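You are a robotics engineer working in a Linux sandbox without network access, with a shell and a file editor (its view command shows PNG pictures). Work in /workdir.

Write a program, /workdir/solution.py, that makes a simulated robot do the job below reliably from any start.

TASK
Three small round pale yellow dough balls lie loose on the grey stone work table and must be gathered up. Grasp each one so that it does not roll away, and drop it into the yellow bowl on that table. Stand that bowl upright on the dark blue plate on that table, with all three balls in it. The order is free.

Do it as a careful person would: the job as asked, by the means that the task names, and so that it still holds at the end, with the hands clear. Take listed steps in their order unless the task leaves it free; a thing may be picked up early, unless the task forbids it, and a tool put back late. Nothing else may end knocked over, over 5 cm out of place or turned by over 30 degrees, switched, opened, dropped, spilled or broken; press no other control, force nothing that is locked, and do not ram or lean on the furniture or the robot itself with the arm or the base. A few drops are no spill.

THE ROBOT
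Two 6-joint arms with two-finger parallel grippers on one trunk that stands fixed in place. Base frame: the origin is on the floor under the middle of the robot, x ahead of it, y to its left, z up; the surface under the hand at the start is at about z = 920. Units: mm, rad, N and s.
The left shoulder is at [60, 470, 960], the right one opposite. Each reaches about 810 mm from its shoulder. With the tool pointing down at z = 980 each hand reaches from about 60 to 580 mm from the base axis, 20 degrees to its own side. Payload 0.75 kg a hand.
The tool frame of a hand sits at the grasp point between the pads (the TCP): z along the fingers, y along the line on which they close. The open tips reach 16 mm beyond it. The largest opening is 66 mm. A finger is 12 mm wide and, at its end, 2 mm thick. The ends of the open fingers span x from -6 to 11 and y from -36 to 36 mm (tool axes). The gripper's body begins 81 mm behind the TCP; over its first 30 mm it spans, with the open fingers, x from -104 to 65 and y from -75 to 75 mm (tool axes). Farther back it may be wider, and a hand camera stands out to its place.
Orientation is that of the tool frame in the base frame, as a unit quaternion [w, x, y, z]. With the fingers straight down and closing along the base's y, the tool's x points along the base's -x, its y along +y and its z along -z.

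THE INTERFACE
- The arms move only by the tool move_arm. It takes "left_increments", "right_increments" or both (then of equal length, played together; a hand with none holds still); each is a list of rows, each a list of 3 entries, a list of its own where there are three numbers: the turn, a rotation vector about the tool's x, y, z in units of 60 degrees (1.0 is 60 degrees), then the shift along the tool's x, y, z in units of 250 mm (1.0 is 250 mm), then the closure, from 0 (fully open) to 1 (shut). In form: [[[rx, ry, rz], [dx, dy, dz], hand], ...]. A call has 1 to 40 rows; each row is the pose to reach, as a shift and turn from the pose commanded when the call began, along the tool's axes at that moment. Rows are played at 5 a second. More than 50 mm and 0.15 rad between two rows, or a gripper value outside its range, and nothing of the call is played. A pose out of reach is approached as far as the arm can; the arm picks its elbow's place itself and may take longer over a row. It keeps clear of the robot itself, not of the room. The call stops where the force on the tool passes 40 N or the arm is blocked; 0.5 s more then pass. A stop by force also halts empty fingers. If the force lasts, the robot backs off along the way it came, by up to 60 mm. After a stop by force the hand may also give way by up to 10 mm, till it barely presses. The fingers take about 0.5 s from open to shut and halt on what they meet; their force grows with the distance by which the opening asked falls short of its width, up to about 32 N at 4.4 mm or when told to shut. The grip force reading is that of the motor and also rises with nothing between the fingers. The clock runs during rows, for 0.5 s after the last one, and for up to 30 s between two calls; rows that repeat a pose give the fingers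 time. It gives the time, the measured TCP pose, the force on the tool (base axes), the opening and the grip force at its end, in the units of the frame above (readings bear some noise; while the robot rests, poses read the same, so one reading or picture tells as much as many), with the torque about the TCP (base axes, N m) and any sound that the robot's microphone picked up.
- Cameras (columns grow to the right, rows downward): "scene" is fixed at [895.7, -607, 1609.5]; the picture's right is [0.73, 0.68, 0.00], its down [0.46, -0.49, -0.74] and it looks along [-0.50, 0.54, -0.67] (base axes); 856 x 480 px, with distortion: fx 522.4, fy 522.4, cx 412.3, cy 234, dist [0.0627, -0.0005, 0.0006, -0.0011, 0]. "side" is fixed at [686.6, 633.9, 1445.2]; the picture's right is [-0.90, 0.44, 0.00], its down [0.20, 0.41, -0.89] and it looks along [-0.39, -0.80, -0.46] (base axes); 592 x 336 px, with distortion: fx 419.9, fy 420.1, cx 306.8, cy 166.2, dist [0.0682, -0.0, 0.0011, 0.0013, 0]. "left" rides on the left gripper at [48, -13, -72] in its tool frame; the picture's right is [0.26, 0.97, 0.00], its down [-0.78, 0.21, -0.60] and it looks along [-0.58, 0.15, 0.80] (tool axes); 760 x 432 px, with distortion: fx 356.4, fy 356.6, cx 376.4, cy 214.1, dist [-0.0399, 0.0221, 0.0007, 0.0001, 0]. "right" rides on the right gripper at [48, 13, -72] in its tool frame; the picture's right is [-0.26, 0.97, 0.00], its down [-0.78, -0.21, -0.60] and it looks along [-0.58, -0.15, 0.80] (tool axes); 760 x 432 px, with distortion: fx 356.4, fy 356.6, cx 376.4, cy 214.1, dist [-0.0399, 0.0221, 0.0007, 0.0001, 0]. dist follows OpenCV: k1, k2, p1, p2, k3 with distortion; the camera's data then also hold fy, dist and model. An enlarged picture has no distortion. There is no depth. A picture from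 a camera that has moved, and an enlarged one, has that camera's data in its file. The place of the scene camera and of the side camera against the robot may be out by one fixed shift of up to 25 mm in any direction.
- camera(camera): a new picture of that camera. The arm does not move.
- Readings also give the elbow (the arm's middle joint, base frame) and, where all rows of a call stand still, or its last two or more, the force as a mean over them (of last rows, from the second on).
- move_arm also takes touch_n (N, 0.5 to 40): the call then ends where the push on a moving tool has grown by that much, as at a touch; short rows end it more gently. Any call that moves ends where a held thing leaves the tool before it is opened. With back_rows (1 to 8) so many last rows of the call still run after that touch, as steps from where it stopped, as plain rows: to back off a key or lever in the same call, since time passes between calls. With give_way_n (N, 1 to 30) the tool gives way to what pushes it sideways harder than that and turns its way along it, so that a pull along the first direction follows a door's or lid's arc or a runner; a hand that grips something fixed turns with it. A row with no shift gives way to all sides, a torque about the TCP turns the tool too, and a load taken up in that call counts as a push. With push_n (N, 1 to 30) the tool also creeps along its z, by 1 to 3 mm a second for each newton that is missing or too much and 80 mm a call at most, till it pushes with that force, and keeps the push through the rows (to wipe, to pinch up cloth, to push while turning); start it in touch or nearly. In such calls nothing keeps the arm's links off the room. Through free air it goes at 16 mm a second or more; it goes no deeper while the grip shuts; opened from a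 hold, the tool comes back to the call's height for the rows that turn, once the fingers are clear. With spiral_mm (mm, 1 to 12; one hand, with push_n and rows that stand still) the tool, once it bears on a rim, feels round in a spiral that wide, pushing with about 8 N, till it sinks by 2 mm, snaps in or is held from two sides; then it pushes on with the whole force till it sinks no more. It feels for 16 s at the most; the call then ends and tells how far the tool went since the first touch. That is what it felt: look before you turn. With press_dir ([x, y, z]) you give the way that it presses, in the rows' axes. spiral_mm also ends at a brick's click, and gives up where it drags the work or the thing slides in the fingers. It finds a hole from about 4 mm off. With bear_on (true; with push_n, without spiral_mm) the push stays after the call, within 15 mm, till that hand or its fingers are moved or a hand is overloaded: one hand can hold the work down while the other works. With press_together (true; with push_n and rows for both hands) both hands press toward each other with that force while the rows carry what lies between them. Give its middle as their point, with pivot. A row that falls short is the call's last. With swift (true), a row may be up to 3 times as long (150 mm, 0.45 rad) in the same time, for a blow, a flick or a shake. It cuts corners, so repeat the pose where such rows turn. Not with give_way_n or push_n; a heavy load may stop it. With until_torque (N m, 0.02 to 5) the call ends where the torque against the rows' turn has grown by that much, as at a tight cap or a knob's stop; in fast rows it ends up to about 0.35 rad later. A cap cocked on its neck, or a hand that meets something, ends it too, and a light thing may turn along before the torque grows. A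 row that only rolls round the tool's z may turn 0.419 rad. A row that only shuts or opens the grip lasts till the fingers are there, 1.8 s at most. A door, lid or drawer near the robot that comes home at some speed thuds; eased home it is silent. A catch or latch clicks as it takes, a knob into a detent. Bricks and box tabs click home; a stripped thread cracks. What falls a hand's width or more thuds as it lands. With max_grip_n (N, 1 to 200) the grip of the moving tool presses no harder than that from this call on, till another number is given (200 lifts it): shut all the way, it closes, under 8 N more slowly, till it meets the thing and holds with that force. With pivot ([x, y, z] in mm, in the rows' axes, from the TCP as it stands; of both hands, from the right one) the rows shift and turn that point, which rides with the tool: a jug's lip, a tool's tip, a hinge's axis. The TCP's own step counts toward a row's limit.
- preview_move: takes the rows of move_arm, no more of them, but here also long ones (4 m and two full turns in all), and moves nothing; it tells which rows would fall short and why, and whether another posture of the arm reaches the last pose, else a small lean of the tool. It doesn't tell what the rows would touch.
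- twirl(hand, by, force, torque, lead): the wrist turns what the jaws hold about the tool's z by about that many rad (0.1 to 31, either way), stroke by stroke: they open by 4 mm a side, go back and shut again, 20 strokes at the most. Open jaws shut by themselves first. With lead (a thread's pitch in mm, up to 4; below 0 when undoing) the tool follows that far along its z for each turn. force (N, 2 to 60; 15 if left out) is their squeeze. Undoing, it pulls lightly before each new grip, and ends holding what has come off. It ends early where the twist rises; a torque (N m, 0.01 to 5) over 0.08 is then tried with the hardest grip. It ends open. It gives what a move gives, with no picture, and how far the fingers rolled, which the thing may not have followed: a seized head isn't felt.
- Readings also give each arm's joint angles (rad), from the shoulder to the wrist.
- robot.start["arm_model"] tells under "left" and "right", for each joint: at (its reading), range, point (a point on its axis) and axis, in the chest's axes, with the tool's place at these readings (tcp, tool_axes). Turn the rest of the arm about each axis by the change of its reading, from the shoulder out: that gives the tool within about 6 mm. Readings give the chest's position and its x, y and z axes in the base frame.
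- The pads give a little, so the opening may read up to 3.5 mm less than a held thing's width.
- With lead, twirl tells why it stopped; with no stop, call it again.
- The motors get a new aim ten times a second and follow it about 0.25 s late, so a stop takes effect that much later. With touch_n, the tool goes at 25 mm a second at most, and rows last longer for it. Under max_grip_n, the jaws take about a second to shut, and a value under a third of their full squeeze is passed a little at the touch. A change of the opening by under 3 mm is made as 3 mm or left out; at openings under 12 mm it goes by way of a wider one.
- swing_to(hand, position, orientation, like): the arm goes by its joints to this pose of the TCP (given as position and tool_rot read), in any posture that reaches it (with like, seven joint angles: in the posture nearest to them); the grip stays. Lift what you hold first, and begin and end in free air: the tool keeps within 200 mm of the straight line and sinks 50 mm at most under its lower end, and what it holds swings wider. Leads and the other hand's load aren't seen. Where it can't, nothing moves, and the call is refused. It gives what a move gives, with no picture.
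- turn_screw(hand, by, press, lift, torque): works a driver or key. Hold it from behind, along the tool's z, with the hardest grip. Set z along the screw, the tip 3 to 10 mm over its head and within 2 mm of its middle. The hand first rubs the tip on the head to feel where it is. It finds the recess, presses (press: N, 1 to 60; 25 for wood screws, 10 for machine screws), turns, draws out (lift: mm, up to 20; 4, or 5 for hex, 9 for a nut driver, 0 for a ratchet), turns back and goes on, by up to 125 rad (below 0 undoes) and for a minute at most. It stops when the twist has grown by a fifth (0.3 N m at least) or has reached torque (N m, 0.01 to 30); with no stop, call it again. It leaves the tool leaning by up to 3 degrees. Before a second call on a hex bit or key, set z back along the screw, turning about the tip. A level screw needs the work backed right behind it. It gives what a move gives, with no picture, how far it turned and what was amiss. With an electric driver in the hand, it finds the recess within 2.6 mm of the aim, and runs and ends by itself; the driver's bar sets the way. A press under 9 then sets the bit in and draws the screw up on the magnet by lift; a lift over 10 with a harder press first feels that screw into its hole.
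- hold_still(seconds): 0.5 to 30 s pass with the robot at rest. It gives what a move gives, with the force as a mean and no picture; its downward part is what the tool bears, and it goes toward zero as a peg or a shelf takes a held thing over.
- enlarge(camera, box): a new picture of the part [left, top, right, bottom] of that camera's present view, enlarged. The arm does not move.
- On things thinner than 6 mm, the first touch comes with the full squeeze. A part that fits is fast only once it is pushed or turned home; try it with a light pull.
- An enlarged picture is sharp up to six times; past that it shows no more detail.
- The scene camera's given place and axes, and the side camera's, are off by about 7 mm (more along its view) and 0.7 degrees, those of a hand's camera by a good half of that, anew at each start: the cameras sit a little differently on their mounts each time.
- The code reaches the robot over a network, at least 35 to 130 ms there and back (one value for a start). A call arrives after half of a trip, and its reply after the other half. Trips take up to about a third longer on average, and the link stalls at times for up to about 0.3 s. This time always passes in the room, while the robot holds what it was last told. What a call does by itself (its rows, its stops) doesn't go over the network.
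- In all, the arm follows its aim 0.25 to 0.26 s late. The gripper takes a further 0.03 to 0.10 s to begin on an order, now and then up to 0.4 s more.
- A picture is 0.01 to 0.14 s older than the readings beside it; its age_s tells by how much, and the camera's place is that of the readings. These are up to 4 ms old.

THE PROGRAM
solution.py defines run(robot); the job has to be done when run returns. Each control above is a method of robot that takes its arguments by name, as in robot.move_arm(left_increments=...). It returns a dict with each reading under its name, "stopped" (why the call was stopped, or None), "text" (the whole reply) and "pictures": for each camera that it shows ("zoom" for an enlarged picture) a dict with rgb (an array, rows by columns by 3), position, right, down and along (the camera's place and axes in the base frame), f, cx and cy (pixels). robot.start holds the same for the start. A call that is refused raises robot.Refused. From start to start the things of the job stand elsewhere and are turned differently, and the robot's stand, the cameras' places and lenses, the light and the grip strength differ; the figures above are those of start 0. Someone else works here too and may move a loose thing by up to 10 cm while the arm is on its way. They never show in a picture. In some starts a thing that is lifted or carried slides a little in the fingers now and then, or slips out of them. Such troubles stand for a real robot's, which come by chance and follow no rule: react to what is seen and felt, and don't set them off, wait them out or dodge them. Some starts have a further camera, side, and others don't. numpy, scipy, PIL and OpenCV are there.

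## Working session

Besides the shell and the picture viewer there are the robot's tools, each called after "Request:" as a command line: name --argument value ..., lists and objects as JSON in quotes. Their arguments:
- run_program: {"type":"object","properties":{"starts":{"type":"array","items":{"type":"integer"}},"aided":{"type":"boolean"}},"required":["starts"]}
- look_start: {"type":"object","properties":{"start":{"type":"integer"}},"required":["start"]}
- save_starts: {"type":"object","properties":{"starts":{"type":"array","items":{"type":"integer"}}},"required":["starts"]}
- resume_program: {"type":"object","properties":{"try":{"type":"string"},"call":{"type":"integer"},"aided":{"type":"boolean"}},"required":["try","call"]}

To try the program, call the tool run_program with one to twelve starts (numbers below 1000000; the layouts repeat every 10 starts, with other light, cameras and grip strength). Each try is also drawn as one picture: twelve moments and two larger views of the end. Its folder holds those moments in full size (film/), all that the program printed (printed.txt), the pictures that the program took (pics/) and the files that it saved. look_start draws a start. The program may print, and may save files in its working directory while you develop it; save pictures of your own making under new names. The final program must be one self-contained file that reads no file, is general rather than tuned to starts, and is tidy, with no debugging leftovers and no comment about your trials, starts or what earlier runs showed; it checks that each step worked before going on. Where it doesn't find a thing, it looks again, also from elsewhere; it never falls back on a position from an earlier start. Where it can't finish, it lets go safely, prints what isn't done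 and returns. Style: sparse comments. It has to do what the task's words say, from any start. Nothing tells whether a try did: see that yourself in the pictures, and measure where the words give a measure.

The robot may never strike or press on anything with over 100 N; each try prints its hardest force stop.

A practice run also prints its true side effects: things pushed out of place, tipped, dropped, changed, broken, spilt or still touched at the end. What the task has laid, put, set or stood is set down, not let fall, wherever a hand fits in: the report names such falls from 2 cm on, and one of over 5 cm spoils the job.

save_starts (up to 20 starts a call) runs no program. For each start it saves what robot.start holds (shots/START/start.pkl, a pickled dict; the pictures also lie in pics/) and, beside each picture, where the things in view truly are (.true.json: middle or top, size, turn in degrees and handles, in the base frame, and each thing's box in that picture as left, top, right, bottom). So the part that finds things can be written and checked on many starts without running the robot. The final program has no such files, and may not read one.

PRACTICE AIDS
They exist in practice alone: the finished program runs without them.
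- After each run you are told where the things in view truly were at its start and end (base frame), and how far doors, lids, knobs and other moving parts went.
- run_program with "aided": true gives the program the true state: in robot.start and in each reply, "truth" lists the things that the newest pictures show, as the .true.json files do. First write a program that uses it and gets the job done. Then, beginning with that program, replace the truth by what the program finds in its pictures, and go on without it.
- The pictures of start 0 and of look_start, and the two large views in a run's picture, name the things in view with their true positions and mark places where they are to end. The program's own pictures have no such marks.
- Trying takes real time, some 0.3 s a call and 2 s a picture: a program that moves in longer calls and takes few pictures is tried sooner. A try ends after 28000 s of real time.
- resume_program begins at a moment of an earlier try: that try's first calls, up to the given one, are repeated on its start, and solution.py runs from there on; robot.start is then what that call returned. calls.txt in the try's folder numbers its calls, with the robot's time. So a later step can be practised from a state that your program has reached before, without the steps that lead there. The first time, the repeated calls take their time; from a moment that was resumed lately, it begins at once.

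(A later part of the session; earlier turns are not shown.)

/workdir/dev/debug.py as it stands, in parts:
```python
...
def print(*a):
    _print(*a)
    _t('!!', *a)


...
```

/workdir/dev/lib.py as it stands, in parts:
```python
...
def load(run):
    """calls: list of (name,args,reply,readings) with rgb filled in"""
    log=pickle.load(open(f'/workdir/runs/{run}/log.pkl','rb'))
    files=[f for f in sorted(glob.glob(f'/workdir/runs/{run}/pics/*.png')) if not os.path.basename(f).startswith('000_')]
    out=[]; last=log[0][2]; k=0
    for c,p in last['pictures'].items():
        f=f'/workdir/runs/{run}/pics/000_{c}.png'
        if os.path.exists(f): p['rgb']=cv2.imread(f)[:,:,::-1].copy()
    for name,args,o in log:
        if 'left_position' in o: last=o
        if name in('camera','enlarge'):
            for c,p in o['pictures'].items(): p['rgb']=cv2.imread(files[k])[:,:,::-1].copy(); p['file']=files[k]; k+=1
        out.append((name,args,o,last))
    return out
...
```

View /workdir/dev/chk2.png

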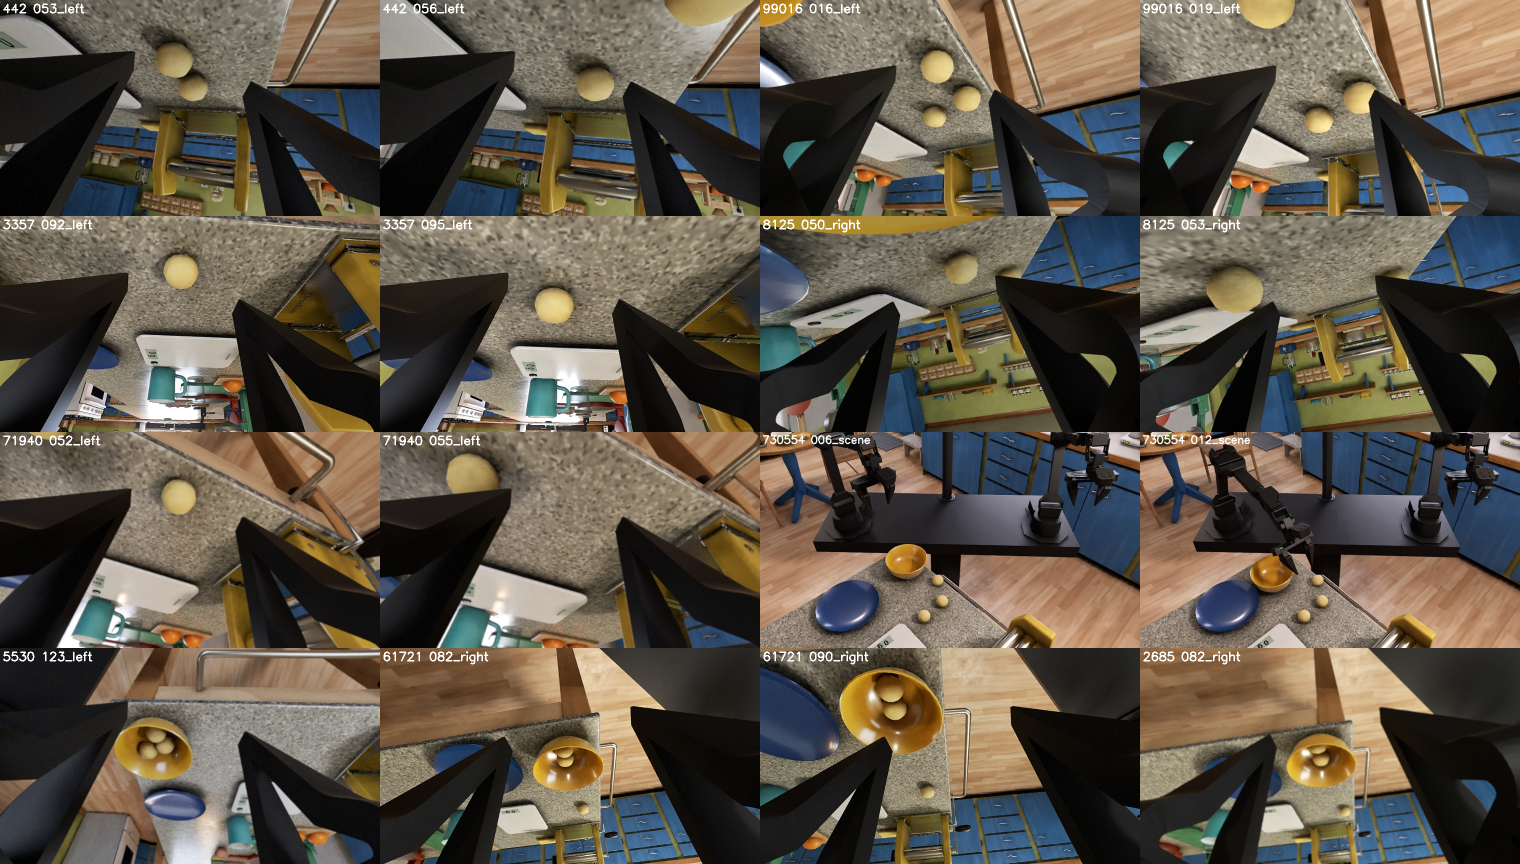

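Request:
run_program --starts '[84410,1371,560922,7023,33184,415,902766,6897,15948,2719,48803,310556]'

```text
start 84410: the program ran to its end; ended at 189 s after 139 calls; force stops 0; side effects: none; picture: runs/021_start84410/film.png
truly, at the start (base frame, mm): masa ball middle [514.0, 135.0, 935.0], turned -22.0 degrees; egg bowl middle [336.0, -103.0, 950.0], turned -135.0 degrees; masa ball middle [400.0, 53.0, 935.0], turned -40.0 degrees; masa ball middle [552.0, 30.0, 935.0], turned 136.0 degrees; side plate middle [545.0, -284.0, 932.0], turned 161.0 degrees
truly, at the end (base frame, mm): masa ball middle [525.0, -306.0, 952.0], turned -65.0 degrees; egg bowl middle [542.0, -280.0, 959.0], turned -160.0 degrees; masa ball middle [512.0, -261.0, 952.0], turned -127.0 degrees; masa ball middle [556.0, -277.0, 949.0], turned 121.0 degrees; side plate middle [545.0, -284.0, 932.0], turned 161.0 degrees
truly, parts that move: pasta roller crank turns from 0 (shut) to 360 (open) degrees: 0 at the start, 0 to 0 on the way, 0 at the end; kitchen scale tare button slides from 0 (shut) to 2 (open) mm: -0 at the start, -0 to -0 on the way, -0 at the end; front pasta roll turns from 0 (shut) to 360 (open) degrees: 0 at the start, 0 to 0 on the way, 0 at the end; pasta thickness dial turns from 0 (shut) to 180 (open) degrees: -0 at the start, -0 to -0 on the way, -0 at the end; back pasta roll turns from 0 (shut) to 360 (open) degrees: 0 at the start, 0 to 0 on the way, 0 at the end

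start 1371: the program ran to its end; ended at 174 s after 142 calls; force stops 0; side effects: none; picture: runs/021_start1371/film.png
truly, at the start (base frame, mm): masa ball middle [559.0, 72.0, 935.0], turned 27.0 degrees; egg bowl middle [371.0, -138.0, 950.0], turned -135.0 degrees; masa ball middle [409.0, -18.0, 935.0], turned -125.0 degrees; masa ball middle [554.0, -27.0, 935.0], turned 91.0 degrees; side plate middle [528.0, -277.0, 932.0], turned 153.0 degrees; pasta roller crank middle [665.0, 309.0, 972.0], turned to 0.0 degrees (shut 0.0, open 360.0)
truly, at the end (base frame, mm): masa ball middle [506.0, -261.0, 953.0], turned -94.0 degrees; egg bowl middle [530.0, -282.0, 959.0], turned -155.0 degrees; masa ball middle [509.0, -300.0, 949.0], turned -169.0 degrees; masa ball middle [546.0, -284.0, 949.0], turned 60.0 degrees; side plate middle [528.0, -277.0, 932.0], turned 153.0 degrees; pasta roller crank middle [665.0, 309.0, 972.0], turned to 0.0 degrees (shut 0.0, open 360.0)
truly, parts that move: pasta roller crank turns from 0 (shut) to 360 (open) degrees: 0 at the start, 0 to 0 on the way, 0 at the end; kitchen scale tare button slides from 0 (shut) to 2 (open) mm: -0 at the start, -0 to -0 on the way, -0 at the end; front pasta roll turns from 0 (shut) to 360 (open) degrees: 0 at the start, 0 to 0 on the way, 0 at the end; pasta thickness dial turns from 0 (shut) to 180 (open) degrees: -0 at the start, -0 to -0 on the way, -0 at the end; back pasta roll turns from 0 (shut) to 360 (open) degrees: 0 at the start, 0 to 0 on the way, 0 at the end

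start 560922: the program ran to its end; ended at 211 s after 156 calls; force stops 0; side effects: none; picture: runs/021_start560922/film.png
truly, at the start (base frame, mm): masa ball middle [622.0, 228.0, 935.0], turned -29.0 degrees; egg bowl middle [359.0, 15.0, 950.0], turned 38.0 degrees; masa ball middle [474.0, 144.0, 935.0], turned -12.0 degrees; masa ball middle [583.0, 180.0, 935.0], turned 53.0 degrees; side plate middle [583.0, -143.0, 932.0], turned -33.0 degrees
truly, at the end (base frame, mm): masa ball middle [553.0, -154.0, 953.0], turned -108.0 degrees; egg bowl middle [585.0, -152.0, 959.0], turned 15.0 degrees; masa ball middle [591.0, -181.0, 949.0], turned -55.0 degrees; masa ball middle [585.0, -133.0, 949.0], turned -3.0 degrees; side plate middle [583.0, -143.0, 932.0], turned -33.0 degrees; pasta roller crank middle [665.0, 450.0, 972.0], turned to 0.0 degrees (shut 0.0, open 360.0)
truly, parts that move: pasta roller crank turns from 0 (shut) to 360 (open) degrees: 0 at the start, 0 to 0 on the way, 0 at the end; front pasta roll turns from 0 (shut) to 360 (open) degrees: 0 at the start, 0 to 0 on the way, 0 at the end; back pasta roll turns from 0 (shut) to 360 (open) degrees: 0 at the start, 0 to 0 on the way, 0 at the end; pasta thickness dial turns from 0 (shut) to 180 (open) degrees: -0 at the start, -0 to -0 on the way, -0 at the end; kitchen scale tare button slides from 0 (shut) to 2 (open) mm: -0 at the start, -0 to -0 on the way, -0 at the end
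Looking again: a ball was lost from sight.

start 7023: the program ran to its end; ended at 208 s after 157 calls; force stops 0; side effects: none; picture: runs/021_start7023/film.png
truly, at the start (base frame, mm): masa ball middle [534.0, 26.0, 935.0], turned 112.0 degrees; egg bowl middle [333.0, -73.0, 950.0], turned 37.0 degrees; masa ball middle [453.0, 98.0, 935.0], turned 78.0 degrees; masa ball middle [463.0, 4.0, 935.0], turned -135.0 degrees; side plate middle [509.0, -170.0, 932.0], turned -135.0 degrees
truly, at the end (base frame, mm): masa ball middle [498.0, -175.0, 952.0], turned 67.0 degrees; egg bowl middle [521.0, -171.0, 959.0], turned 4.0 degrees; masa ball middle [528.0, -200.0, 949.0], turned 11.0 degrees; masa ball middle [536.0, -160.0, 949.0], turned 162.0 degrees; side plate middle [509.0, -170.0, 932.0], turned -135.0 degrees; pasta roller crank middle [630.0, 344.0, 972.0], turned to 0.0 degrees (shut 0.0, open 360.0)
truly, parts that move: pasta roller crank turns from 0 (shut) to 360 (open) degrees: 0 at the start, 0 to 0 on the way, 0 at the end; front pasta roll turns from 0 (shut) to 360 (open) degrees: 0 at the start, 0 to 0 on the way, 0 at the end; back pasta roll turns from 0 (shut) to 360 (open) degrees: 0 at the start, 0 to 0 on the way, 0 at the end; pasta thickness dial turns from 0 (shut) to 180 (open) degrees: -0 at the start, -0 to -0 on the way, -0 at the end; kitchen scale tare button slides from 0 (shut) to 2 (open) mm: -0 at the start, -0 to -0 on the way, -0 at the end
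Looking again: a ball was lost from sight.

start 33184: the program ran to its end; ended at 173 s after 139 calls; force stops 0; side effects: none; picture: runs/021_start33184/film.png
truly, at the start (base frame, mm): masa ball middle [565.0, -5.0, 935.0], turned 126.0 degrees; egg bowl middle [416.0, -139.0, 950.0], turned 54.0 degrees; masa ball middle [477.0, -23.0, 935.0], turned 119.0 degrees; masa ball middle [623.0, -60.0, 935.0], turned 31.0 degrees; side plate middle [586.0, -307.0, 932.0], turned 165.0 degrees
truly, at the end (base frame, mm): masa ball middle [559.0, -318.0, 949.0], turned 174.0 degrees; egg bowl middle [585.0, -304.0, 959.0], turned 28.0 degrees; masa ball middle [559.0, -279.0, 954.0], turned 69.0 degrees; masa ball middle [592.0, -296.0, 949.0], turned -2.0 degrees; side plate middle [586.0, -307.0, 932.0], turned 165.0 degrees
truly, parts that move: kitchen scale tare button slides from 0 (shut) to 2 (open) mm: -0 at the start, -0 to -0 on the way, -0 at the end; front pasta roll turns from 0 (shut) to 360 (open) degrees: 0 at the start, 0 to 0 on the way, 0 at the end; pasta thickness dial turns from 0 (shut) to 180 (open) degrees: -0 at the start, -0 to -0 on the way, -0 at the end; back pasta roll turns from 0 (shut) to 360 (open) degrees: 0 at the start, 0 to 0 on the way, 0 at the end; pasta roller crank turns from 0 (shut) to 360 (open) degrees: 0 at the start, 0 to 0 on the way, 0 at the end

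start 415: the program ran to its end; ended at 193 s after 141 calls; force stops 0; side effects: none; picture: runs/021_start415/film.png
truly, at the start (base frame, mm): masa ball middle [595.0, 144.0, 935.0], turned -60.0 degrees; egg bowl middle [390.0, -118.0, 950.0], turned -39.0 degrees; masa ball middle [473.0, 25.0, 935.0], turned 115.0 degrees; masa ball middle [570.0, 23.0, 935.0], turned 73.0 degrees; side plate middle [586.0, -224.0, 932.0], turned -42.0 degrees
truly, at the end (base frame, mm): masa ball middle [576.0, -246.0, 949.0], turned -131.0 degrees; egg bowl middle [585.0, -224.0, 959.0], turned -60.0 degrees; masa ball middle [581.0, -198.0, 949.0], turned 69.0 degrees; masa ball middle [618.0, -214.0, 950.0], turned -119.0 degrees; side plate middle [586.0, -224.0, 932.0], turned -42.0 degrees
truly, parts that move: front pasta roll turns from 0 (shut) to 360 (open) degrees: 0 at the start, 0 to 0 on the way, 0 at the end; pasta roller crank turns from 0 (shut) to 360 (open) degrees: 0 at the start, 0 to 0 on the way, 0 at the end; back pasta roll turns from 0 (shut) to 360 (open) degrees: 0 at the start, 0 to 0 on the way, 0 at the end; kitchen scale tare button slides from 0 (shut) to 2 (open) mm: -0 at the start, -0 to -0 on the way, -0 at the end; pasta thickness dial turns from 0 (shut) to 180 (open) degrees: -0 at the start, -0 to -0 on the way, -0 at the end

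start 902766: the program ran to its end; ended at 213 s after 158 calls; force stops 0; side effects: none; picture: runs/021_start902766/film.png
truly, at the start (base frame, mm): masa ball middle [472.0, 99.0, 935.0], turned -40.0 degrees; egg bowl middle [356.0, -60.0, 950.0], turned -35.0 degrees; masa ball middle [521.0, 152.0, 935.0], turned -60.0 degrees; masa ball middle [586.0, 115.0, 935.0], turned 105.0 degrees; side plate middle [562.0, -180.0, 932.0], turned -70.0 degrees
truly, at the end (base frame, mm): masa ball middle [546.0, -163.0, 949.0], turned -89.0 degrees; egg bowl middle [548.0, -179.0, 959.0], turned -49.0 degrees; masa ball middle [555.0, -204.0, 949.0], turned -147.0 degrees; masa ball middle [513.0, -184.0, 952.0], turned 100.0 degrees; side plate middle [562.0, -180.0, 932.0], turned -71.0 degrees; pasta roller crank middle [665.0, 379.0, 972.0], turned to 0.0 degrees (shut 0.0, open 360.0)
truly, parts that move: pasta roller crank turns from 0 (shut) to 360 (open) degrees: 0 at the start, 0 to 0 on the way, 0 at the end; front pasta roll turns from 0 (shut) to 360 (open) degrees: 0 at the start, 0 to 0 on the way, 0 at the end; back pasta roll turns from 0 (shut) to 360 (open) degrees: 0 at the start, 0 to 0 on the way, 0 at the end; pasta thickness dial turns from 0 (shut) to 180 (open) degrees: -0 at the start, -0 to -0 on the way, -0 at the end; kitchen scale tare button slides from 0 (shut) to 2 (open) mm: -0 at the start, -0 to -0 on the way, -0 at the end
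Looking again: a ball was lost from sight.

start 6897: the program ran to its end; ended at 209 s after 161 calls; force stops 0; side effects: none; picture: runs/021_start6897/film.png
truly, at the start (base frame, mm): masa ball middle [518.0, 115.0, 935.0], turned -153.0 degrees; egg bowl middle [322.0, -105.0, 950.0], turned 40.0 degrees; masa ball middle [388.0, -2.0, 935.0], turned 149.0 degrees; masa ball middle [418.0, 63.0, 935.0], turned -127.0 degrees; side plate middle [540.0, -243.0, 932.0], turned 0.0 degrees; pasta roller crank middle [630.0, 344.0, 972.0], turned to 0.0 degrees (shut 0.0, open 360.0)
truly, at the end (base frame, mm): masa ball middle [506.0, -219.0, 952.0], turned 167.0 degrees; egg bowl middle [531.0, -242.0, 959.0], turned 29.0 degrees; masa ball middle [549.0, -224.0, 949.0], turned 104.0 degrees; masa ball middle [504.0, -258.0, 949.0], turned -118.0 degrees; side plate middle [540.0, -243.0, 932.0], turned 0.0 degrees; pasta roller crank middle [630.0, 344.0, 972.0], turned to 0.0 degrees (shut 0.0, open 360.0)
truly, parts that move: pasta roller crank turns from 0 (shut) to 360 (open) degrees: 0 at the start, 0 to 0 on the way, 0 at the end; kitchen scale tare button slides from 0 (shut) to 2 (open) mm: -0 at the start, -0 to -0 on the way, -0 at the end; front pasta roll turns from 0 (shut) to 360 (open) degrees: 0 at the start, 0 to 0 on the way, 0 at the end; back pasta roll turns from 0 (shut) to 360 (open) degrees: 0 at the start, 0 to 0 on the way, 0 at the end; pasta thickness dial turns from 0 (shut) to 180 (open) degrees: -0 at the start, -0 to -0 on the way, -0 at the end
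Looking again: the bowl or the plate has moved.
Looking again: a ball is not where it was seen.

start 15948: the program ran to its end; ended at 236 s after 178 calls; force stops 0; side effects: none; picture: runs/021_start15948/film.png
truly, at the start (base frame, mm): masa ball middle [383.0, 114.0, 935.0], turned 126.0 degrees; egg bowl middle [381.0, -162.0, 950.0], turned -90.0 degrees; masa ball middle [352.0, 47.0, 935.0], turned 3.0 degrees; masa ball middle [472.0, 6.0, 935.0], turned 115.0 degrees; side plate middle [709.0, -138.0, 932.0], turned -77.0 degrees; front pasta roll middle [435.0, 305.0, 1032.0], turned to 0.0 degrees (shut 0.0, open 360.0); pasta roller crank middle [302.0, 338.0, 972.0], turned to 0.0 degrees (shut 0.0, open 360.0); back pasta roll middle [435.0, 338.0, 1032.0], turned to 0.0 degrees (shut 0.0, open 360.0); pasta thickness dial middle [536.0, 335.0, 1030.0], turned to -0.0 degrees (shut 0.0, open 180.0); kitchen scale middle [630.0, 125.0, 929.0], turned 0.0 degrees
truly, at the end (base frame, mm): masa ball middle [689.0, -123.0, 952.0], turned 21.0 degrees; egg bowl middle [716.0, -150.0, 959.0], turned -116.0 degrees; masa ball middle [691.0, -166.0, 949.0], turned -30.0 degrees; masa ball middle [728.0, -153.0, 949.0], turned 94.0 degrees; side plate middle [709.0, -138.0, 932.0], turned -77.0 degrees; back pasta roll middle [435.0, 338.0, 1032.0], turned to 0.0 degrees (shut 0.0, open 360.0); pasta roller crank middle [302.0, 338.0, 972.0], turned to 0.0 degrees (shut 0.0, open 360.0); front pasta roll middle [435.0, 305.0, 1032.0], turned to 0.0 degrees (shut 0.0, open 360.0); pasta thickness dial middle [536.0, 335.0, 1030.0], turned to -0.0 degrees (shut 0.0, open 180.0); pasta dough middle [590.0, 395.0, 928.0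], turned 0.0 degrees
truly, parts that move: front pasta roll turns from 0 (shut) to 360 (open) degrees: 0 at the start, 0 to 0 on the way, 0 at the end; pasta roller crank turns from 0 (shut) to 360 (open) degrees: 0 at the start, 0 to 0 on the way, 0 at the end; back pasta roll turns from 0 (shut) to 360 (open) degrees: 0 at the start, 0 to 0 on the way, 0 at the end; pasta thickness dial turns from 0 (shut) to 180 (open) degrees: -0 at the start, -0 to -0 on the way, -0 at the end; kitchen scale tare button slides from 0 (shut) to 2 (open) mm: -0 at the start, -0 to -0 on the way, -0 at the end
Looking again: a ball is not where it was seen.
Not done: only 2 of the 3 balls show in the bowl.

start 2719: the program ran to its end; ended at 208 s after 156 calls; force stops 0; side effects: none; picture: runs/021_start2719/film.png
truly, at the start (base frame, mm): masa ball middle [612.0, 263.0, 935.0], turned -112.0 degrees; egg bowl middle [364.0, 53.0, 950.0], turned -133.0 degrees; masa ball middle [438.0, 148.0, 935.0], turned 20.0 degrees; masa ball middle [532.0, 248.0, 935.0], turned 26.0 degrees; side plate middle [544.0, -103.0, 932.0], turned 36.0 degrees
truly, at the end (base frame, mm): masa ball middle [522.0, -111.0, 953.0], turned -114.0 degrees; egg bowl middle [553.0, -107.0, 959.0], turned -164.0 degrees; masa ball middle [551.0, -82.0, 949.0], turned 34.0 degrees; masa ball middle [556.0, -128.0, 949.0], turned -96.0 degrees; side plate middle [544.0, -103.0, 932.0], turned 35.0 degrees
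truly, parts that move: pasta roller crank turns from 0 (shut) to 360 (open) degrees: 0 at the start, 0 to 0 on the way, 0 at the end; front pasta roll turns from 0 (shut) to 360 (open) degrees: 0 at the start, 0 to 0 on the way, 0 at the end; kitchen scale tare button slides from 0 (shut) to 2 (open) mm: -0 at the start, -0 to -0 on the way, -0 at the end; back pasta roll turns from 0 (shut) to 360 (open) degrees: 0 at the start, 0 to 0 on the way, 0 at the end; pasta thickness dial turns from 0 (shut) to 180 (open) degrees: -0 at the start, -0 to -0 on the way, -0 at the end
Looking again: a ball was lost from sight.

start 48803: the program ran to its end; ended at 189 s after 140 calls; force stops 0; side effects: none; picture: runs/021_start48803/film.png
truly, at the start (base frame, mm): masa ball middle [534.0, 26.0, 935.0], turned 112.0 degrees; egg bowl middle [333.0, -73.0, 950.0], turned 36.0 degrees; masa ball middle [453.0, 98.0, 935.0], turned 78.0 degrees; masa ball middle [463.0, 4.0, 935.0], turned -135.0 degrees; side plate middle [509.0, -170.0, 932.0], turned -135.0 degrees
truly, at the end (base frame, mm): masa ball middle [493.0, -177.0, 952.0], turned 116.0 degrees; egg bowl middle [523.0, -169.0, 959.0], turned 3.0 degrees; masa ball middle [528.0, -196.0, 949.0], turned 12.0 degrees; masa ball middle [538.0, -148.0, 949.0], turned -175.0 degrees; side plate middle [509.0, -170.0, 932.0], turned -135.0 degrees
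truly, parts that move: pasta roller crank turns from 0 (shut) to 360 (open) degrees: 0 at the start, 0 to 0 on the way, 0 at the end; front pasta roll turns from 0 (shut) to 360 (open) degrees: 0 at the start, 0 to 0 on the way, 0 at the end; back pasta roll turns from 0 (shut) to 360 (open) degrees: 0 at the start, 0 to 0 on the way, 0 at the end; pasta thickness dial turns from 0 (shut) to 180 (open) degrees: -0 at the start, -0 to -0 on the way, -0 at the end; kitchen scale tare button slides from 0 (shut) to 2 (open) mm: -0 at the start, -0 to -0 on the way, -0 at the end

start 310556: the program ran to its end; ended at 193 s after 144 calls; force stops 0; side effects: none; picture: runs/021_start310556/film.png
truly, at the start (base frame, mm): masa ball middle [472.0, 99.0, 935.0], turned -40.0 degrees; egg bowl middle [356.0, -60.0, 950.0], turned -34.0 degrees; masa ball middle [521.0, 152.0, 935.0], turned -60.0 degrees; masa ball middle [586.0, 115.0, 935.0], turned 105.0 degrees; side plate middle [562.0, -180.0, 932.0], turned -70.0 degrees
truly, at the end (base frame, mm): masa ball middle [546.0, -197.0, 949.0], turned -123.0 degrees; egg bowl middle [549.0, -177.0, 959.0], turned -58.0 degrees; masa ball middle [542.0, -153.0, 949.0], turned -108.0 degrees; masa ball middle [513.0, -181.0, 953.0], turned 76.0 degrees; side plate middle [562.0, -180.0, 932.0], turned -70.0 degrees
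truly, parts that move: front pasta roll turns from 0 (shut) to 360 (open) degrees: 0 at the start, 0 to 0 on the way, 0 at the end; pasta roller crank turns from 0 (shut) to 360 (open) degrees: 0 at the start, 0 to 0 on the way, 0 at the end; back pasta roll turns from 0 (shut) to 360 (open) degrees: 0 at the start, 0 to 0 on the way, 0 at the end; kitchen scale tare button slides from 0 (shut) to 2 (open) mm: -0 at the start, -0 to -0 on the way, -0 at the end; pasta thickness dial turns from 0 (shut) to 180 (open) degrees: -0 at the start, -0 to -0 on the way, -0 at the end
```

```bash
cd /workdir/dev && for s in 15948 6897; do echo "$s: $(ls ../runs/021_start$s/pics | grep png | sed 's/.png//;s/_scene/s/;s/_left/L/;s/_right/R/' | tail -n +4 | tr '\n' ' ')"; done; python3 u11.py 021 560922 7023 902766 6897 2719; python3 - <<'E'
from lib import *
fs=sorted(glob.glob('/workdir/runs/021_start15948/pics/*.png'))
sc=[f for f in fs if 'scene' in f][-1]; i=fs.index(sc)
for f in fs[i-1:i+1]: print(f,json.load(open(f[:-3]+'json'))['position'])
a,b=cv2.imread(fs[i-1]),cv2.imread(sc)
cv2.imwrite('chk2.png',np.hstack([a,cv2.resize(b,(770,432))]))
E
```

```text
15948: 000_side 004s 006R 007s 009R 013s 014R 016s 017R 019s 020R 022s 023R 028s 030R 033s 035s 041s 043R 044s 046R 050s 051R 053s 054R 056s 057R 059s 060R 065s 068R 070s 072s 078s 080R 081s 083R 087s 088R 090s 091R 093s 094R 096s 097R 102s 104R 107s 109s 115s 117R 118s 123s 124R 126s 127R 129s 130R 134R 137R 138s 142R 152s 154R 155s 158L 160s 162R 163s 166L 168L 172R 174R 178L 180L 183R 185R 189L 191L 194R 197R 
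6897: 000_side 003s 005R 006s 008R 012s 013R 015s 020s 022R 023s 025R 029s 030R 032s 033R 035s 036R 038s 039R 044s 046R 049s 051s 057s 059R 060s 062R 066s 067R 069s 070R 072s 073R 075s 076R 081s 083R 086s 088s 094s 096R 097s 099R 102s 104R 105s 109L 112s 113L 115s 116L 118s 119L 121s 122L 126s 128L 130s 132s 138s 140R 141s 145s 146R 148s 149R 151s 152R 156R 158R 159s 161R 171s 173R 174s 
560922 [('053', 'ball at', [580.0, 236.0]), ('059', 'ball at', [574.0, 265.0]), ('083', 'ball at', [539.0, 365.0]), ('119', 'ball at', [601.0, 319.0]), ('156', 'bowl moved 56')]
7023 [('030', 'ball at', [438.0, 164.0]), ('057', 'ball at', [472.0, 63.0]), ('125', 'ball at', [516.0, 72.0]), ('158', 'bowl moved 37')]
902766 [('069', 'ball at', [466.0, 174.0]), ('096', 'ball at', [585.0, 62.0]), ('126', 'ball at', [576.0, 138.0])]
6897 [('015', 'bowl moved 80'), ('081', 'ball at', [329.0, 79.0]), ('126', 'ball at', [451.0, 148.0]), ('159', 'bowl moved 43')]
2719 [('015', 'ball at', [505.0, 196.0]), ('118', 'ball at', [551.0, 338.0]), ('154', 'bowl moved 42')]
/workdir/runs/021_start15948/pics/162_right.png [442.7, -275.5, 1207.5]
/workdir/runs/021_start15948/pics/163_scene.png [1127.1, 228.0, 1596.1]
```

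View /workdir/dev/chk2.png

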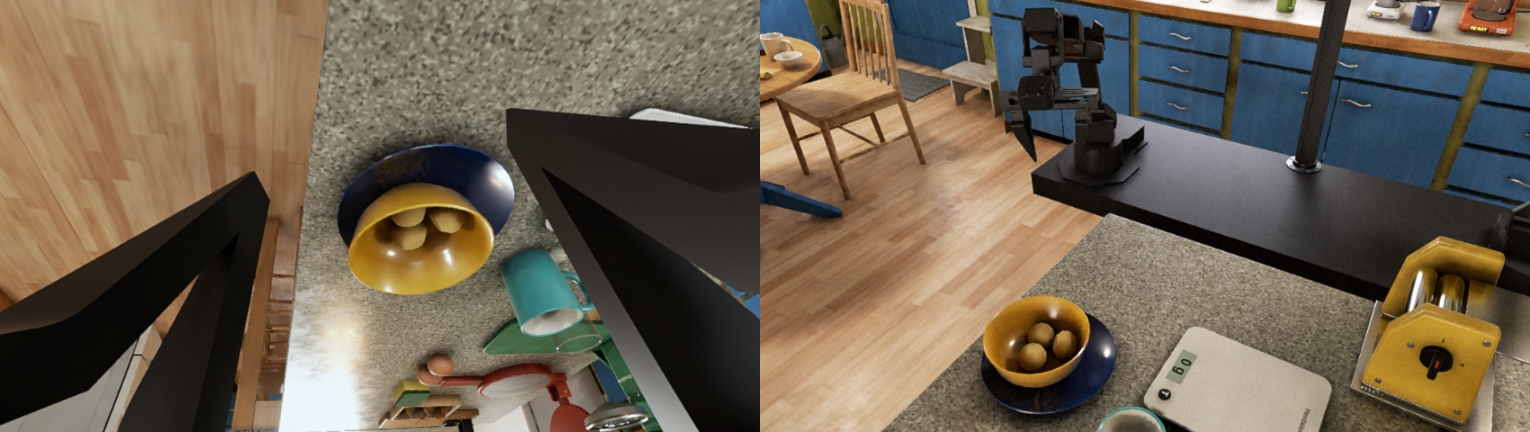

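```bash
cd /workdir && cmp solution.py dev/final_v2.py && cat src/50_job.py
```

```text
# ---------------------------------------------------------------- the job

CARRY_HEIGHT = TABLE + 100
CENTRED = 18.0
ROUNDS = 24
SEARCH_PLACES = WORK_CENTRE + [[x, y, 0] for x in (-110, 70, -260) for y in (100, 280, -100, -280)]


class SceneCamera:
    """The fixed camera; its true place is worked out from what the hand cameras see of the same things."""

    def __init__(self, link):
        self.link = link
        self.stated = np.array(link.robot.start["pictures"]["scene"]["position"], float)
        self.shift = np.zeros(3)
        self.rows, self.values = [np.diag([1 / 40, 1 / 40, 1 / 18])], [np.zeros(3)]

    def look(self):
        return View(self.link.picture("scene"), self.shift, fixed=True)

    def drift(self, foot):
        ray = foot - self.stated - self.shift
        return np.c_[np.eye(2), -ray[:2] / ray[2]]

    def correct(self, world, known, seen, error):
        self.rows.append(self.drift(known) / error)
        self.values.append(((seen - known)[:2] + self.drift(known) @ self.shift) / error)
        change = np.linalg.lstsq(np.vstack(self.rows), np.concatenate(self.values), rcond=None)[0] - self.shift
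        for foot in [foot for _, foot in world.obstacles()] + world.refuted:
            foot[:2] += self.drift(foot) @ change
        world.clutter.view.origin = world.clutter.view.origin + change
        self.shift = self.shift + change


class Load:
    """The bowl in a hand; heights are those at which that arm met the table."""

    def __init__(self, arm, grip, world):
        self.arm, self.world = arm, world
        self.origin = arm.position - grip.offset
        self.table = self.origin[2] - (world.bowl[2] - TABLE)
        right = turn(np.cross(world.bowl_up, UP))
        self.grip = Plan(grip.cost, right @ grip.offset, right @ grip.axes)
        self.firm = arm.look().sag(*self.pose, arm.position)
        self.sag = 0.0

    @property
    def pose(self):
        """The bowl's foot and its upward axis, had it not slid."""
        turned = self.arm.axes @ self.grip.axes.T
        return self.arm.position - turned @ self.grip.offset, turned[:, 2]

    def inspect(self):
        """See how far the bowl has slid in the fingers."""
        if not holds_bowl(self.arm):
            raise Trouble("the bowl slipped away")
        view = self.arm.look()
        self.sag = max(0.0, 0.75 * (view.sag(*self.pose, self.arm.position) - self.firm))
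        return view

    def plate_in(self, view):
        foot, up = self.pose
        view = view.without(view.silhouette(BOWL, foot - UP * self.sag, 8, up))
        return view.glimpse(PLATE, self.world.plate, 115)

    def carry(self, place, plan):
        """Bring the bowl over a place, low above the table and higher across the plate's rim."""
        arm, start = self.arm, self.pose[0]
        offset, swing = arm.position - start, turn_vector(arm.axes.T @ plan.axes)
        poses = []
        for share in np.linspace(0, 1, 2 + int(gap(start, place) / 15)):
            foot = start + (place - start) * share
            foot[2] = self.table + self.sag + np.interp(gap(foot, self.world.plate), [0, 115, 175], [52, 58, BOWL_LIFT])
            poses.append((foot + offset + (plan.offset - offset) * share, arm.axes @ turn(swing * share)))
        arm.go(*poses[-1], 5.0, 15.0 if len(poses) > 2 else 10.0, via=poses[:-1])

    def set_down(self, place, height, plan):
        position = np.r_[place[:2], self.table + height + self.sag] + plan.offset
        with suppress(Trouble):
            self.arm.go(position + UP * 16, plan.axes, 4.0, 8.0)
        self.arm.press_down(position - UP * 5, plan.axes)


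class Job:
    def __init__(self, robot):
        self.link = Link(robot)
        self.arms = [Arm(self.link, hand) for hand in HANDS]
        self.scene = SceneCamera(self.link)
        self.world = World()
        self.searches = 0
        self.regrips = 0
        self.stands = 0

    def nearest_arm(self, place):
        return min(self.arms, key=lambda arm: gap(arm.shoulder, place))

    def park(self, arm):
        """Draw the arm aside, out of the scene camera's way."""
        if arm.parked:
            return
        sights = unit(WORK_CENTRE + np.array([[-200, 0, 0], [0, 250, 0], [0, -250, 0]]) - self.scene.stated)
        for azimuth in np.sign(arm.shoulder[1]) * np.radians([0, 35, 70]):
            position = np.r_[(arm.shoulder + 250 * heading(azimuth))[:2], TRAVEL_HEIGHT + 10]
            if norm(np.cross(position + UP * 100 - self.scene.stated, sights)).min() > 200:
                break
        arm.travel(position, tool_axes(azimuth, 0.17))
        arm.parked = True

    def rise_over(self, arm, place):
        for other in self.arms:
            if other is not arm:
                self.park(other)
        away = bearing(place - arm.shoulder)
        reach = max(gap(place, arm.shoulder) - 100, 220)
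        arm.travel(np.r_[(arm.shoulder + reach * heading(away))[:2], TRAVEL_HEIGHT], tool_axes(away, 0.17))

    def look_down(self, arm, place):
        self.rise_over(arm, place)
        return arm.look()

    def observe(self, view, around=WORK_CENTRE, reach=WORK_RADIUS):
        """Take in a picture: the scene camera's renews what is known, a hand camera's only adds to it."""
        world = self.world
        for name, shape in (("bowl", BOWL), ("plate", PLATE)):
            known = getattr(world, name)
            seen = (view.find(shape, around, reach) if known is None else
                    view.find(shape, on_table(known), 150) if view.fixed else None)
            if seen:
                setattr(world, name, on_table(seen.foot))
                if shape is BOWL and world.served:
                    ray = world.bowl + UP * BOWL.height - view.origin
                    world.bowl += (ray / ray[2] if view.fixed else UP) * PLATE_FLOOR
            if shape is BOWL and world.bowl is not None:
                view = view.without(view.silhouette(BOWL, world.bowl, 3))
        seen = [replace(ball, foot=on_table(ball.foot))
                for ball in view.sightings(BALL, around, reach, 25 if view.fixed else 8, slack=3 if view.fixed else 12)
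                if gap(ball.foot, self.nearest_arm(ball.foot).shoulder) < 830
                and (world.bowl is None or gap(ball.foot, world.bowl) > 68)
                and all(gap(ball.foot, place) > 25 for place in world.refuted)]
        if view.fixed:
            first, then = seen, [ball for ball in world.loose
                                 if view.hidden(view.project(ball.foot[None] + UP * EQUATOR))[0] > 0.5]
        else:
            first, then = world.loose, [ball for ball in seen if ball.quality > 0.65]
        world.loose = first + [ball for ball in then if all(
            gap(ball.foot, other.foot) > max(38, gap(ball.foot, around) / 4) for other in first)]

    def search(self, found):
        """Look the table over with the hand cameras till something missing is found."""
        for place in SEARCH_PLACES:
            if found():
                break
            self.observe(self.look_down(self.nearest_arm(place), place), place, 220)

    def survey(self):
        """Find the things afresh, and see from above what is in the bowl and what it stands on."""
        world = self.world
        for arm in self.arms:
            self.park(arm)
        view = self.scene.look()
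        self.observe(view)
        world.clutter = Clutter(view, world.obstacles())
        self.search(lambda: world.bowl is not None and world.plate is not None)
        if world.bowl is None:
            raise Trouble("the bowl is not to be found")
        view = self.look_down(self.nearest_arm(world.bowl), world.bowl)
        bowl = view.find(BOWL, world.bowl, 110, lean=0.1)
        if bowl is None:
            world.bowl = None
            raise Trouble("the bowl is not where it was seen")
        self.observe(self.scene.look())
        if len(self.scene.rows) == 1 and gap(bowl.foot, world.bowl) < 100:
            self.scene.correct(world, world.bowl, bowl.foot, 20.0)
        world.bowl_up = bowl.up if bowl.up[2] < np.cos(0.14) else UP
        world.inside = view.contents(bowl.foot)
        view.origin = view.origin + world.bowl - bowl.foot
        if world.served:
            plate = view.without(view.silhouette(BOWL, world.bowl, 4)).glimpse(PLATE, on_table(world.bowl), 90)
            if plate:
                world.plate = on_table(plate.foot)
        self.observe(view, on_table(world.bowl), 260)

    def disturbed(self):
        """Whether the bowl or the plate shows away from its known place."""
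        view = self.scene.look()
        return any((seen := view.find(shape, foot, 120)) and gap(seen.foot, foot) > 28
                   for shape, foot in self.world.obstacles() if shape is not BALL)

    def advance(self, arm, *move):
        """One stage of the way down between the things."""
        if not arm.go(*move):
            raise Trouble(f"something is in the way of the {arm.hand} hand")
        if self.disturbed():
            raise Trouble("the bowl or the plate has moved")

    def choose_ball(self, balls):
        options = []
        for arm in self.arms:
            release = self.world.plan_release(arm)
            for ball in balls:
                grasp = self.world.plan_grasp(arm, ball.foot)
                if grasp:
                    cost = grasp.cost + (release.cost if release else 12) + 40 * ramp(ball.quality, 0.6, 0.3)
                    options.append((cost, arm, ball))
        if not options:
            self.world.refuted += [ball.foot for ball in balls]
            raise Trouble("no ball can be grasped")
        return min(options, key=lambda option: option[0])[1:]

    def pick_ball(self, arm, ball):
        world = self.world
        view = self.look_down(arm, ball.foot)
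        seen = view.find(BALL, ball.foot, 50)
        if seen is None or gap(seen.foot, world.bowl) < 55:
            world.loose = [other for other in world.loose if other is not ball]
            world.refuted.append(ball.foot)
            raise Trouble("a ball is not where it was seen")
        view.origin = view.origin + ball.foot - seen.foot
        self.observe(view, ball.foot, 160)
        plan = world.plan_grasp(arm, ball.foot)
        if plan is None:
            raise Trouble("there is no room to grasp a ball")
        arm.set_opening(BALL_OPENING)
        foot = on_table(seen.foot + ball.foot) / [2, 2, 1]
        for standoff in (120, 60, 25, 0, 0, 0):
            target = foot + plan.offset + plan.axes @ approach(standoff)
            self.advance(arm, target, plan.axes, 3.0 + standoff / 15, 12.0 + standoff / 8)
            view = arm.look()
            # From close by, the hand's shadow or the bowl's rim may blur the outline of a ball that is still there.
            if seen := view.find(BALL, foot, 20 + standoff / 5):
                foot = seen.foot
            elif standoff > 60 or not view.yellow_at(foot + UP * EQUATOR):
                raise Trouble("a ball was lost from sight")
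            miss = (foot + UP * EQUATOR - arm.position) @ arm.axes - HOLD
            if standoff == 0 and np.abs(miss).max() < 3.0:
                break
        if gap(foot, ball.foot) < 30:
            self.scene.correct(world, ball.foot, foot, 5.0)
        arm.set_opening(0, force=4.0)
        check_ball(arm)
        world.loose = [other for other in world.loose if other is not ball]
        return foot

    def approach_bowl(self, arm):
        """Bring a ball over the bowl; gives the pose for letting go, or None if the bowl is not where expected."""
        world = self.world
        plan, expected = world.plan_release(arm), world.bowl.copy()
        if plan is None:
            raise Trouble(f"the bowl is beyond the {arm.hand} arm")
        hover = expected + plan.offset - 20 * plan.axes[:, 2] + 40 * heading(bearing(plan.axes[:, 0]))
        hover[2], via = max(hover[2], expected[2] + 112), []
        if world.plate is not None and gap(arm.position, expected) > 110:
            # Between the things there is table under the ball, not the table's edge.
            via = [(np.r_[(arm.position + expected + world.plate)[:2] / 3, hover[2]], plan.axes)]
        arm.go(hover, plan.axes, 12.0, 25.0, via)
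        check_ball(arm)
        view = arm.look()
        held = arm.position + arm.axes @ HOLD - UP * EQUATOR
        seen = view.without(view.silhouette(BALL, held, 8)).glimpse(BOWL, expected, 110)
        if seen and gap(seen.foot, expected) > 30:
            world.bowl[:2] = seen.foot[:2]
            return None
        if seen:
            above = seen.foot + plan.offset - 15 * plan.axes[:, 2]
            arm.go(np.r_[above[:2], max(above[2], expected[2] + 92)], plan.axes, 12.0, 15.0)
        self.observe(self.scene.look())
        return (seen.foot + plan.offset, plan.axes) if seen and gap(world.bowl, expected) < 40 else None

    def drop_ball(self, arm):
        lift_ball(arm)
        self.observe(self.scene.look())
        for _ in range(3):
            if pose := self.approach_bowl(arm):
                arm.go(*pose, 6.0, 15.0)
                check_ball(arm)
                if not self.disturbed():
                    arm.set_opening(RELEASE_OPENING)
                    return
                lift_ball(arm)
        raise Trouble("the bowl was lost from sight")

    def put_ball_down(self, arm, origin):
        """Set a held ball on the table, if possible where the other hand can take it on."""
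        world, other = self.world, self.arms[arm is self.arms[0]]
        options = []
        for distance in range(0, 301, 20):
            spot = origin + heading(bearing(world.bowl - origin)) * distance
            if gap(spot, world.bowl) < BOWL.radius + 35:
                break
            if distance == 0 or all(gap(spot, foot) > shape.radius + 35 for shape, foot in world.obstacles()):
                plan, onward = world.plan_grasp(arm, spot), world.plan_grasp(other, spot)
                if plan:
                    options.append((plan.cost + (onward.cost if onward else 12), spot + plan.offset, plan.axes))
        _, position, axes = min(options, key=lambda option: option[0], default=(0, origin + UP * 20, arm.axes))
        above = position - 25 * axes[:, 2]
        arm.go(above, axes, 5.0, 15.0, via=[(np.r_[above[:2], CARRY_HEIGHT], axes)])
        arm.go(position + UP, axes, 4.0, 8.0)
        arm.set_opening(BALL_OPENING)

    def gather(self, balls):
        arm, ball = self.choose_ball(balls)
        origin = self.pick_ball(arm, ball)
        try:
            self.drop_ball(arm)
        finally:
            if holds_ball(arm):
                self.put_ball_down(arm, origin)

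    def pick_bowl(self):
        world = self.world
        plans = [(plan, arm) for arm in self.arms if (plan := world.plan_rim(arm))]
        if not plans:
            raise Trouble("neither arm reaches both the bowl and the plate")
        plan, arm = min(plans, key=lambda option: option[0].cost)
        self.rise_over(arm, world.bowl)
        arm.set_opening(RIM_OPENING)
        foot = world.bowl.copy()
        for aside, standoff in ((40, 125), (15, 70), (0, 42)):
            target = foot + plan.offset + plan.axes @ [aside, 0, -standoff]
            self.advance(arm, target, plan.axes, 2.0 + standoff / 20, 20.0)
            seen = arm.look().glimpse(BOWL, np.r_[foot[:2], world.bowl[2]], 20 + aside / 2, up=world.bowl_up)
            if seen is None:
                raise Trouble("the bowl was lost from sight")
            foot = seen.foot
        if gap(foot, world.bowl) < 30:
            self.scene.correct(world, world.bowl, foot, 4.0)
        arm.go(foot + plan.offset, plan.axes, 3.0, 10.0)
        arm.set_opening(0)
        if not holds_bowl(arm):
            raise Trouble("the fingers missed the bowl's rim")
        return Load(arm, plan, world)

    def bring_over_plate(self, load):
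        """Lift the bowl and carry it till it hangs over the plate; gives the pose that stands it there."""
        world, arm = self.world, load.arm
        load.carry(load.origin, load.grip)
        load.inspect()
        if load.sag > 7 and self.regrips < 3:
            self.regrips += 1
            raise Trouble("the bowl slid in the fingers")
        seen = load.plate_in(self.scene.look())
        for _ in range(3):
            if seen:
                world.plate = on_table(seen.foot)
            plan = world.plan_stand(arm, load.grip, load.origin)
            if plan is None:
                raise Trouble(f"the plate is beyond the {arm.hand} arm")
            load.carry(world.plate, plan)
            seen = load.plate_in(load.inspect()) or load.plate_in(self.scene.look())
            if seen is None or gap(seen.foot, world.plate) < 20:
                break
        if seen:
            world.plate = on_table(world.plate + 0.7 * (seen.foot - world.plate))
        return plan

    def serve(self):
        world = self.world
        load = self.pick_bowl()
        try:
            plan = self.bring_over_plate(load)
        except Trouble:
            if holds_bowl(load.arm):
                load.carry(load.origin, load.grip)
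                load.set_down(load.origin, load.origin[2] - load.table, load.grip)
            world.bowl = None
            raise
        world.bowl = world.plate + UP * PLATE_FLOOR
        self.stands, self.searches = self.stands + 1, 0
        load.set_down(world.plate, PLATE_FLOOR, plan)

    def let_go(self):
        for arm in self.arms:
            if arm.low:
                if arm.width < RIM_OPENING - 3:
                    arm.set_opening(RIM_OPENING)
                arm.back_out(60)
            if arm.width < OPEN - 2:
                arm.set_opening(OPEN)

    def step(self):
        """Do the next thing that is left to do; False if there is none."""
        world = self.world
        self.survey()
        missing = len(world.inside) < BALLS
        if missing and not world.loose and self.searches < 2:
            self.searches += 1
            world.refuted.clear()
            self.search(lambda: world.loose)
        balls = [ball for ball in world.loose if missing or ball.quality > 0.65]
        if balls:
            self.gather(balls)
        elif world.plate is not None and gap(world.bowl, world.plate) > CENTRED + 4 * self.stands:
            self.serve()
        else:
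            return False
        return True

    def run(self):
        world = self.world
        for _ in range(ROUNDS):
            try:
                self.let_go()
                if not self.step():
                    break
            except Trouble as trouble:
                print(f"Looking again: {trouble}.")
                world.mishaps += [(arm.position, arm.axes) for arm in self.arms if arm.low]
        for action in [self.let_go] + [partial(self.park, arm) for arm in self.arms]:
            try:
                action()
            except Trouble as trouble:
                print(f"The hands may not be clear: {trouble}.")
        if len(world.inside) < BALLS:
            print(f"Not done: only {len(world.inside)} of the {BALLS} balls show in the bowl.")
        if not world.served:
            print("Not done: the bowl does not stand on the plate.")


def holds_ball(arm):
    return arm.closure > 0.9 and BALL.height - 7 < arm.width < 2 * BALL.radius + 6


def check_ball(arm):
    if not holds_ball(arm):
        raise Trouble("the ball is not in the fingers")


def lift_ball(arm):
    clear = arm.position - 25 * arm.axes[:, 2]
    arm.go(np.r_[clear[:2], max(clear[2], CARRY_HEIGHT)], arm.axes, 12.0, 15.0, via=[(clear, arm.axes)])
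    check_ball(arm)


def holds_bowl(arm):
    return arm.closure > 0.9 and 1.0 < arm.width < 12


def run(robot):
    Job(robot).run()
```

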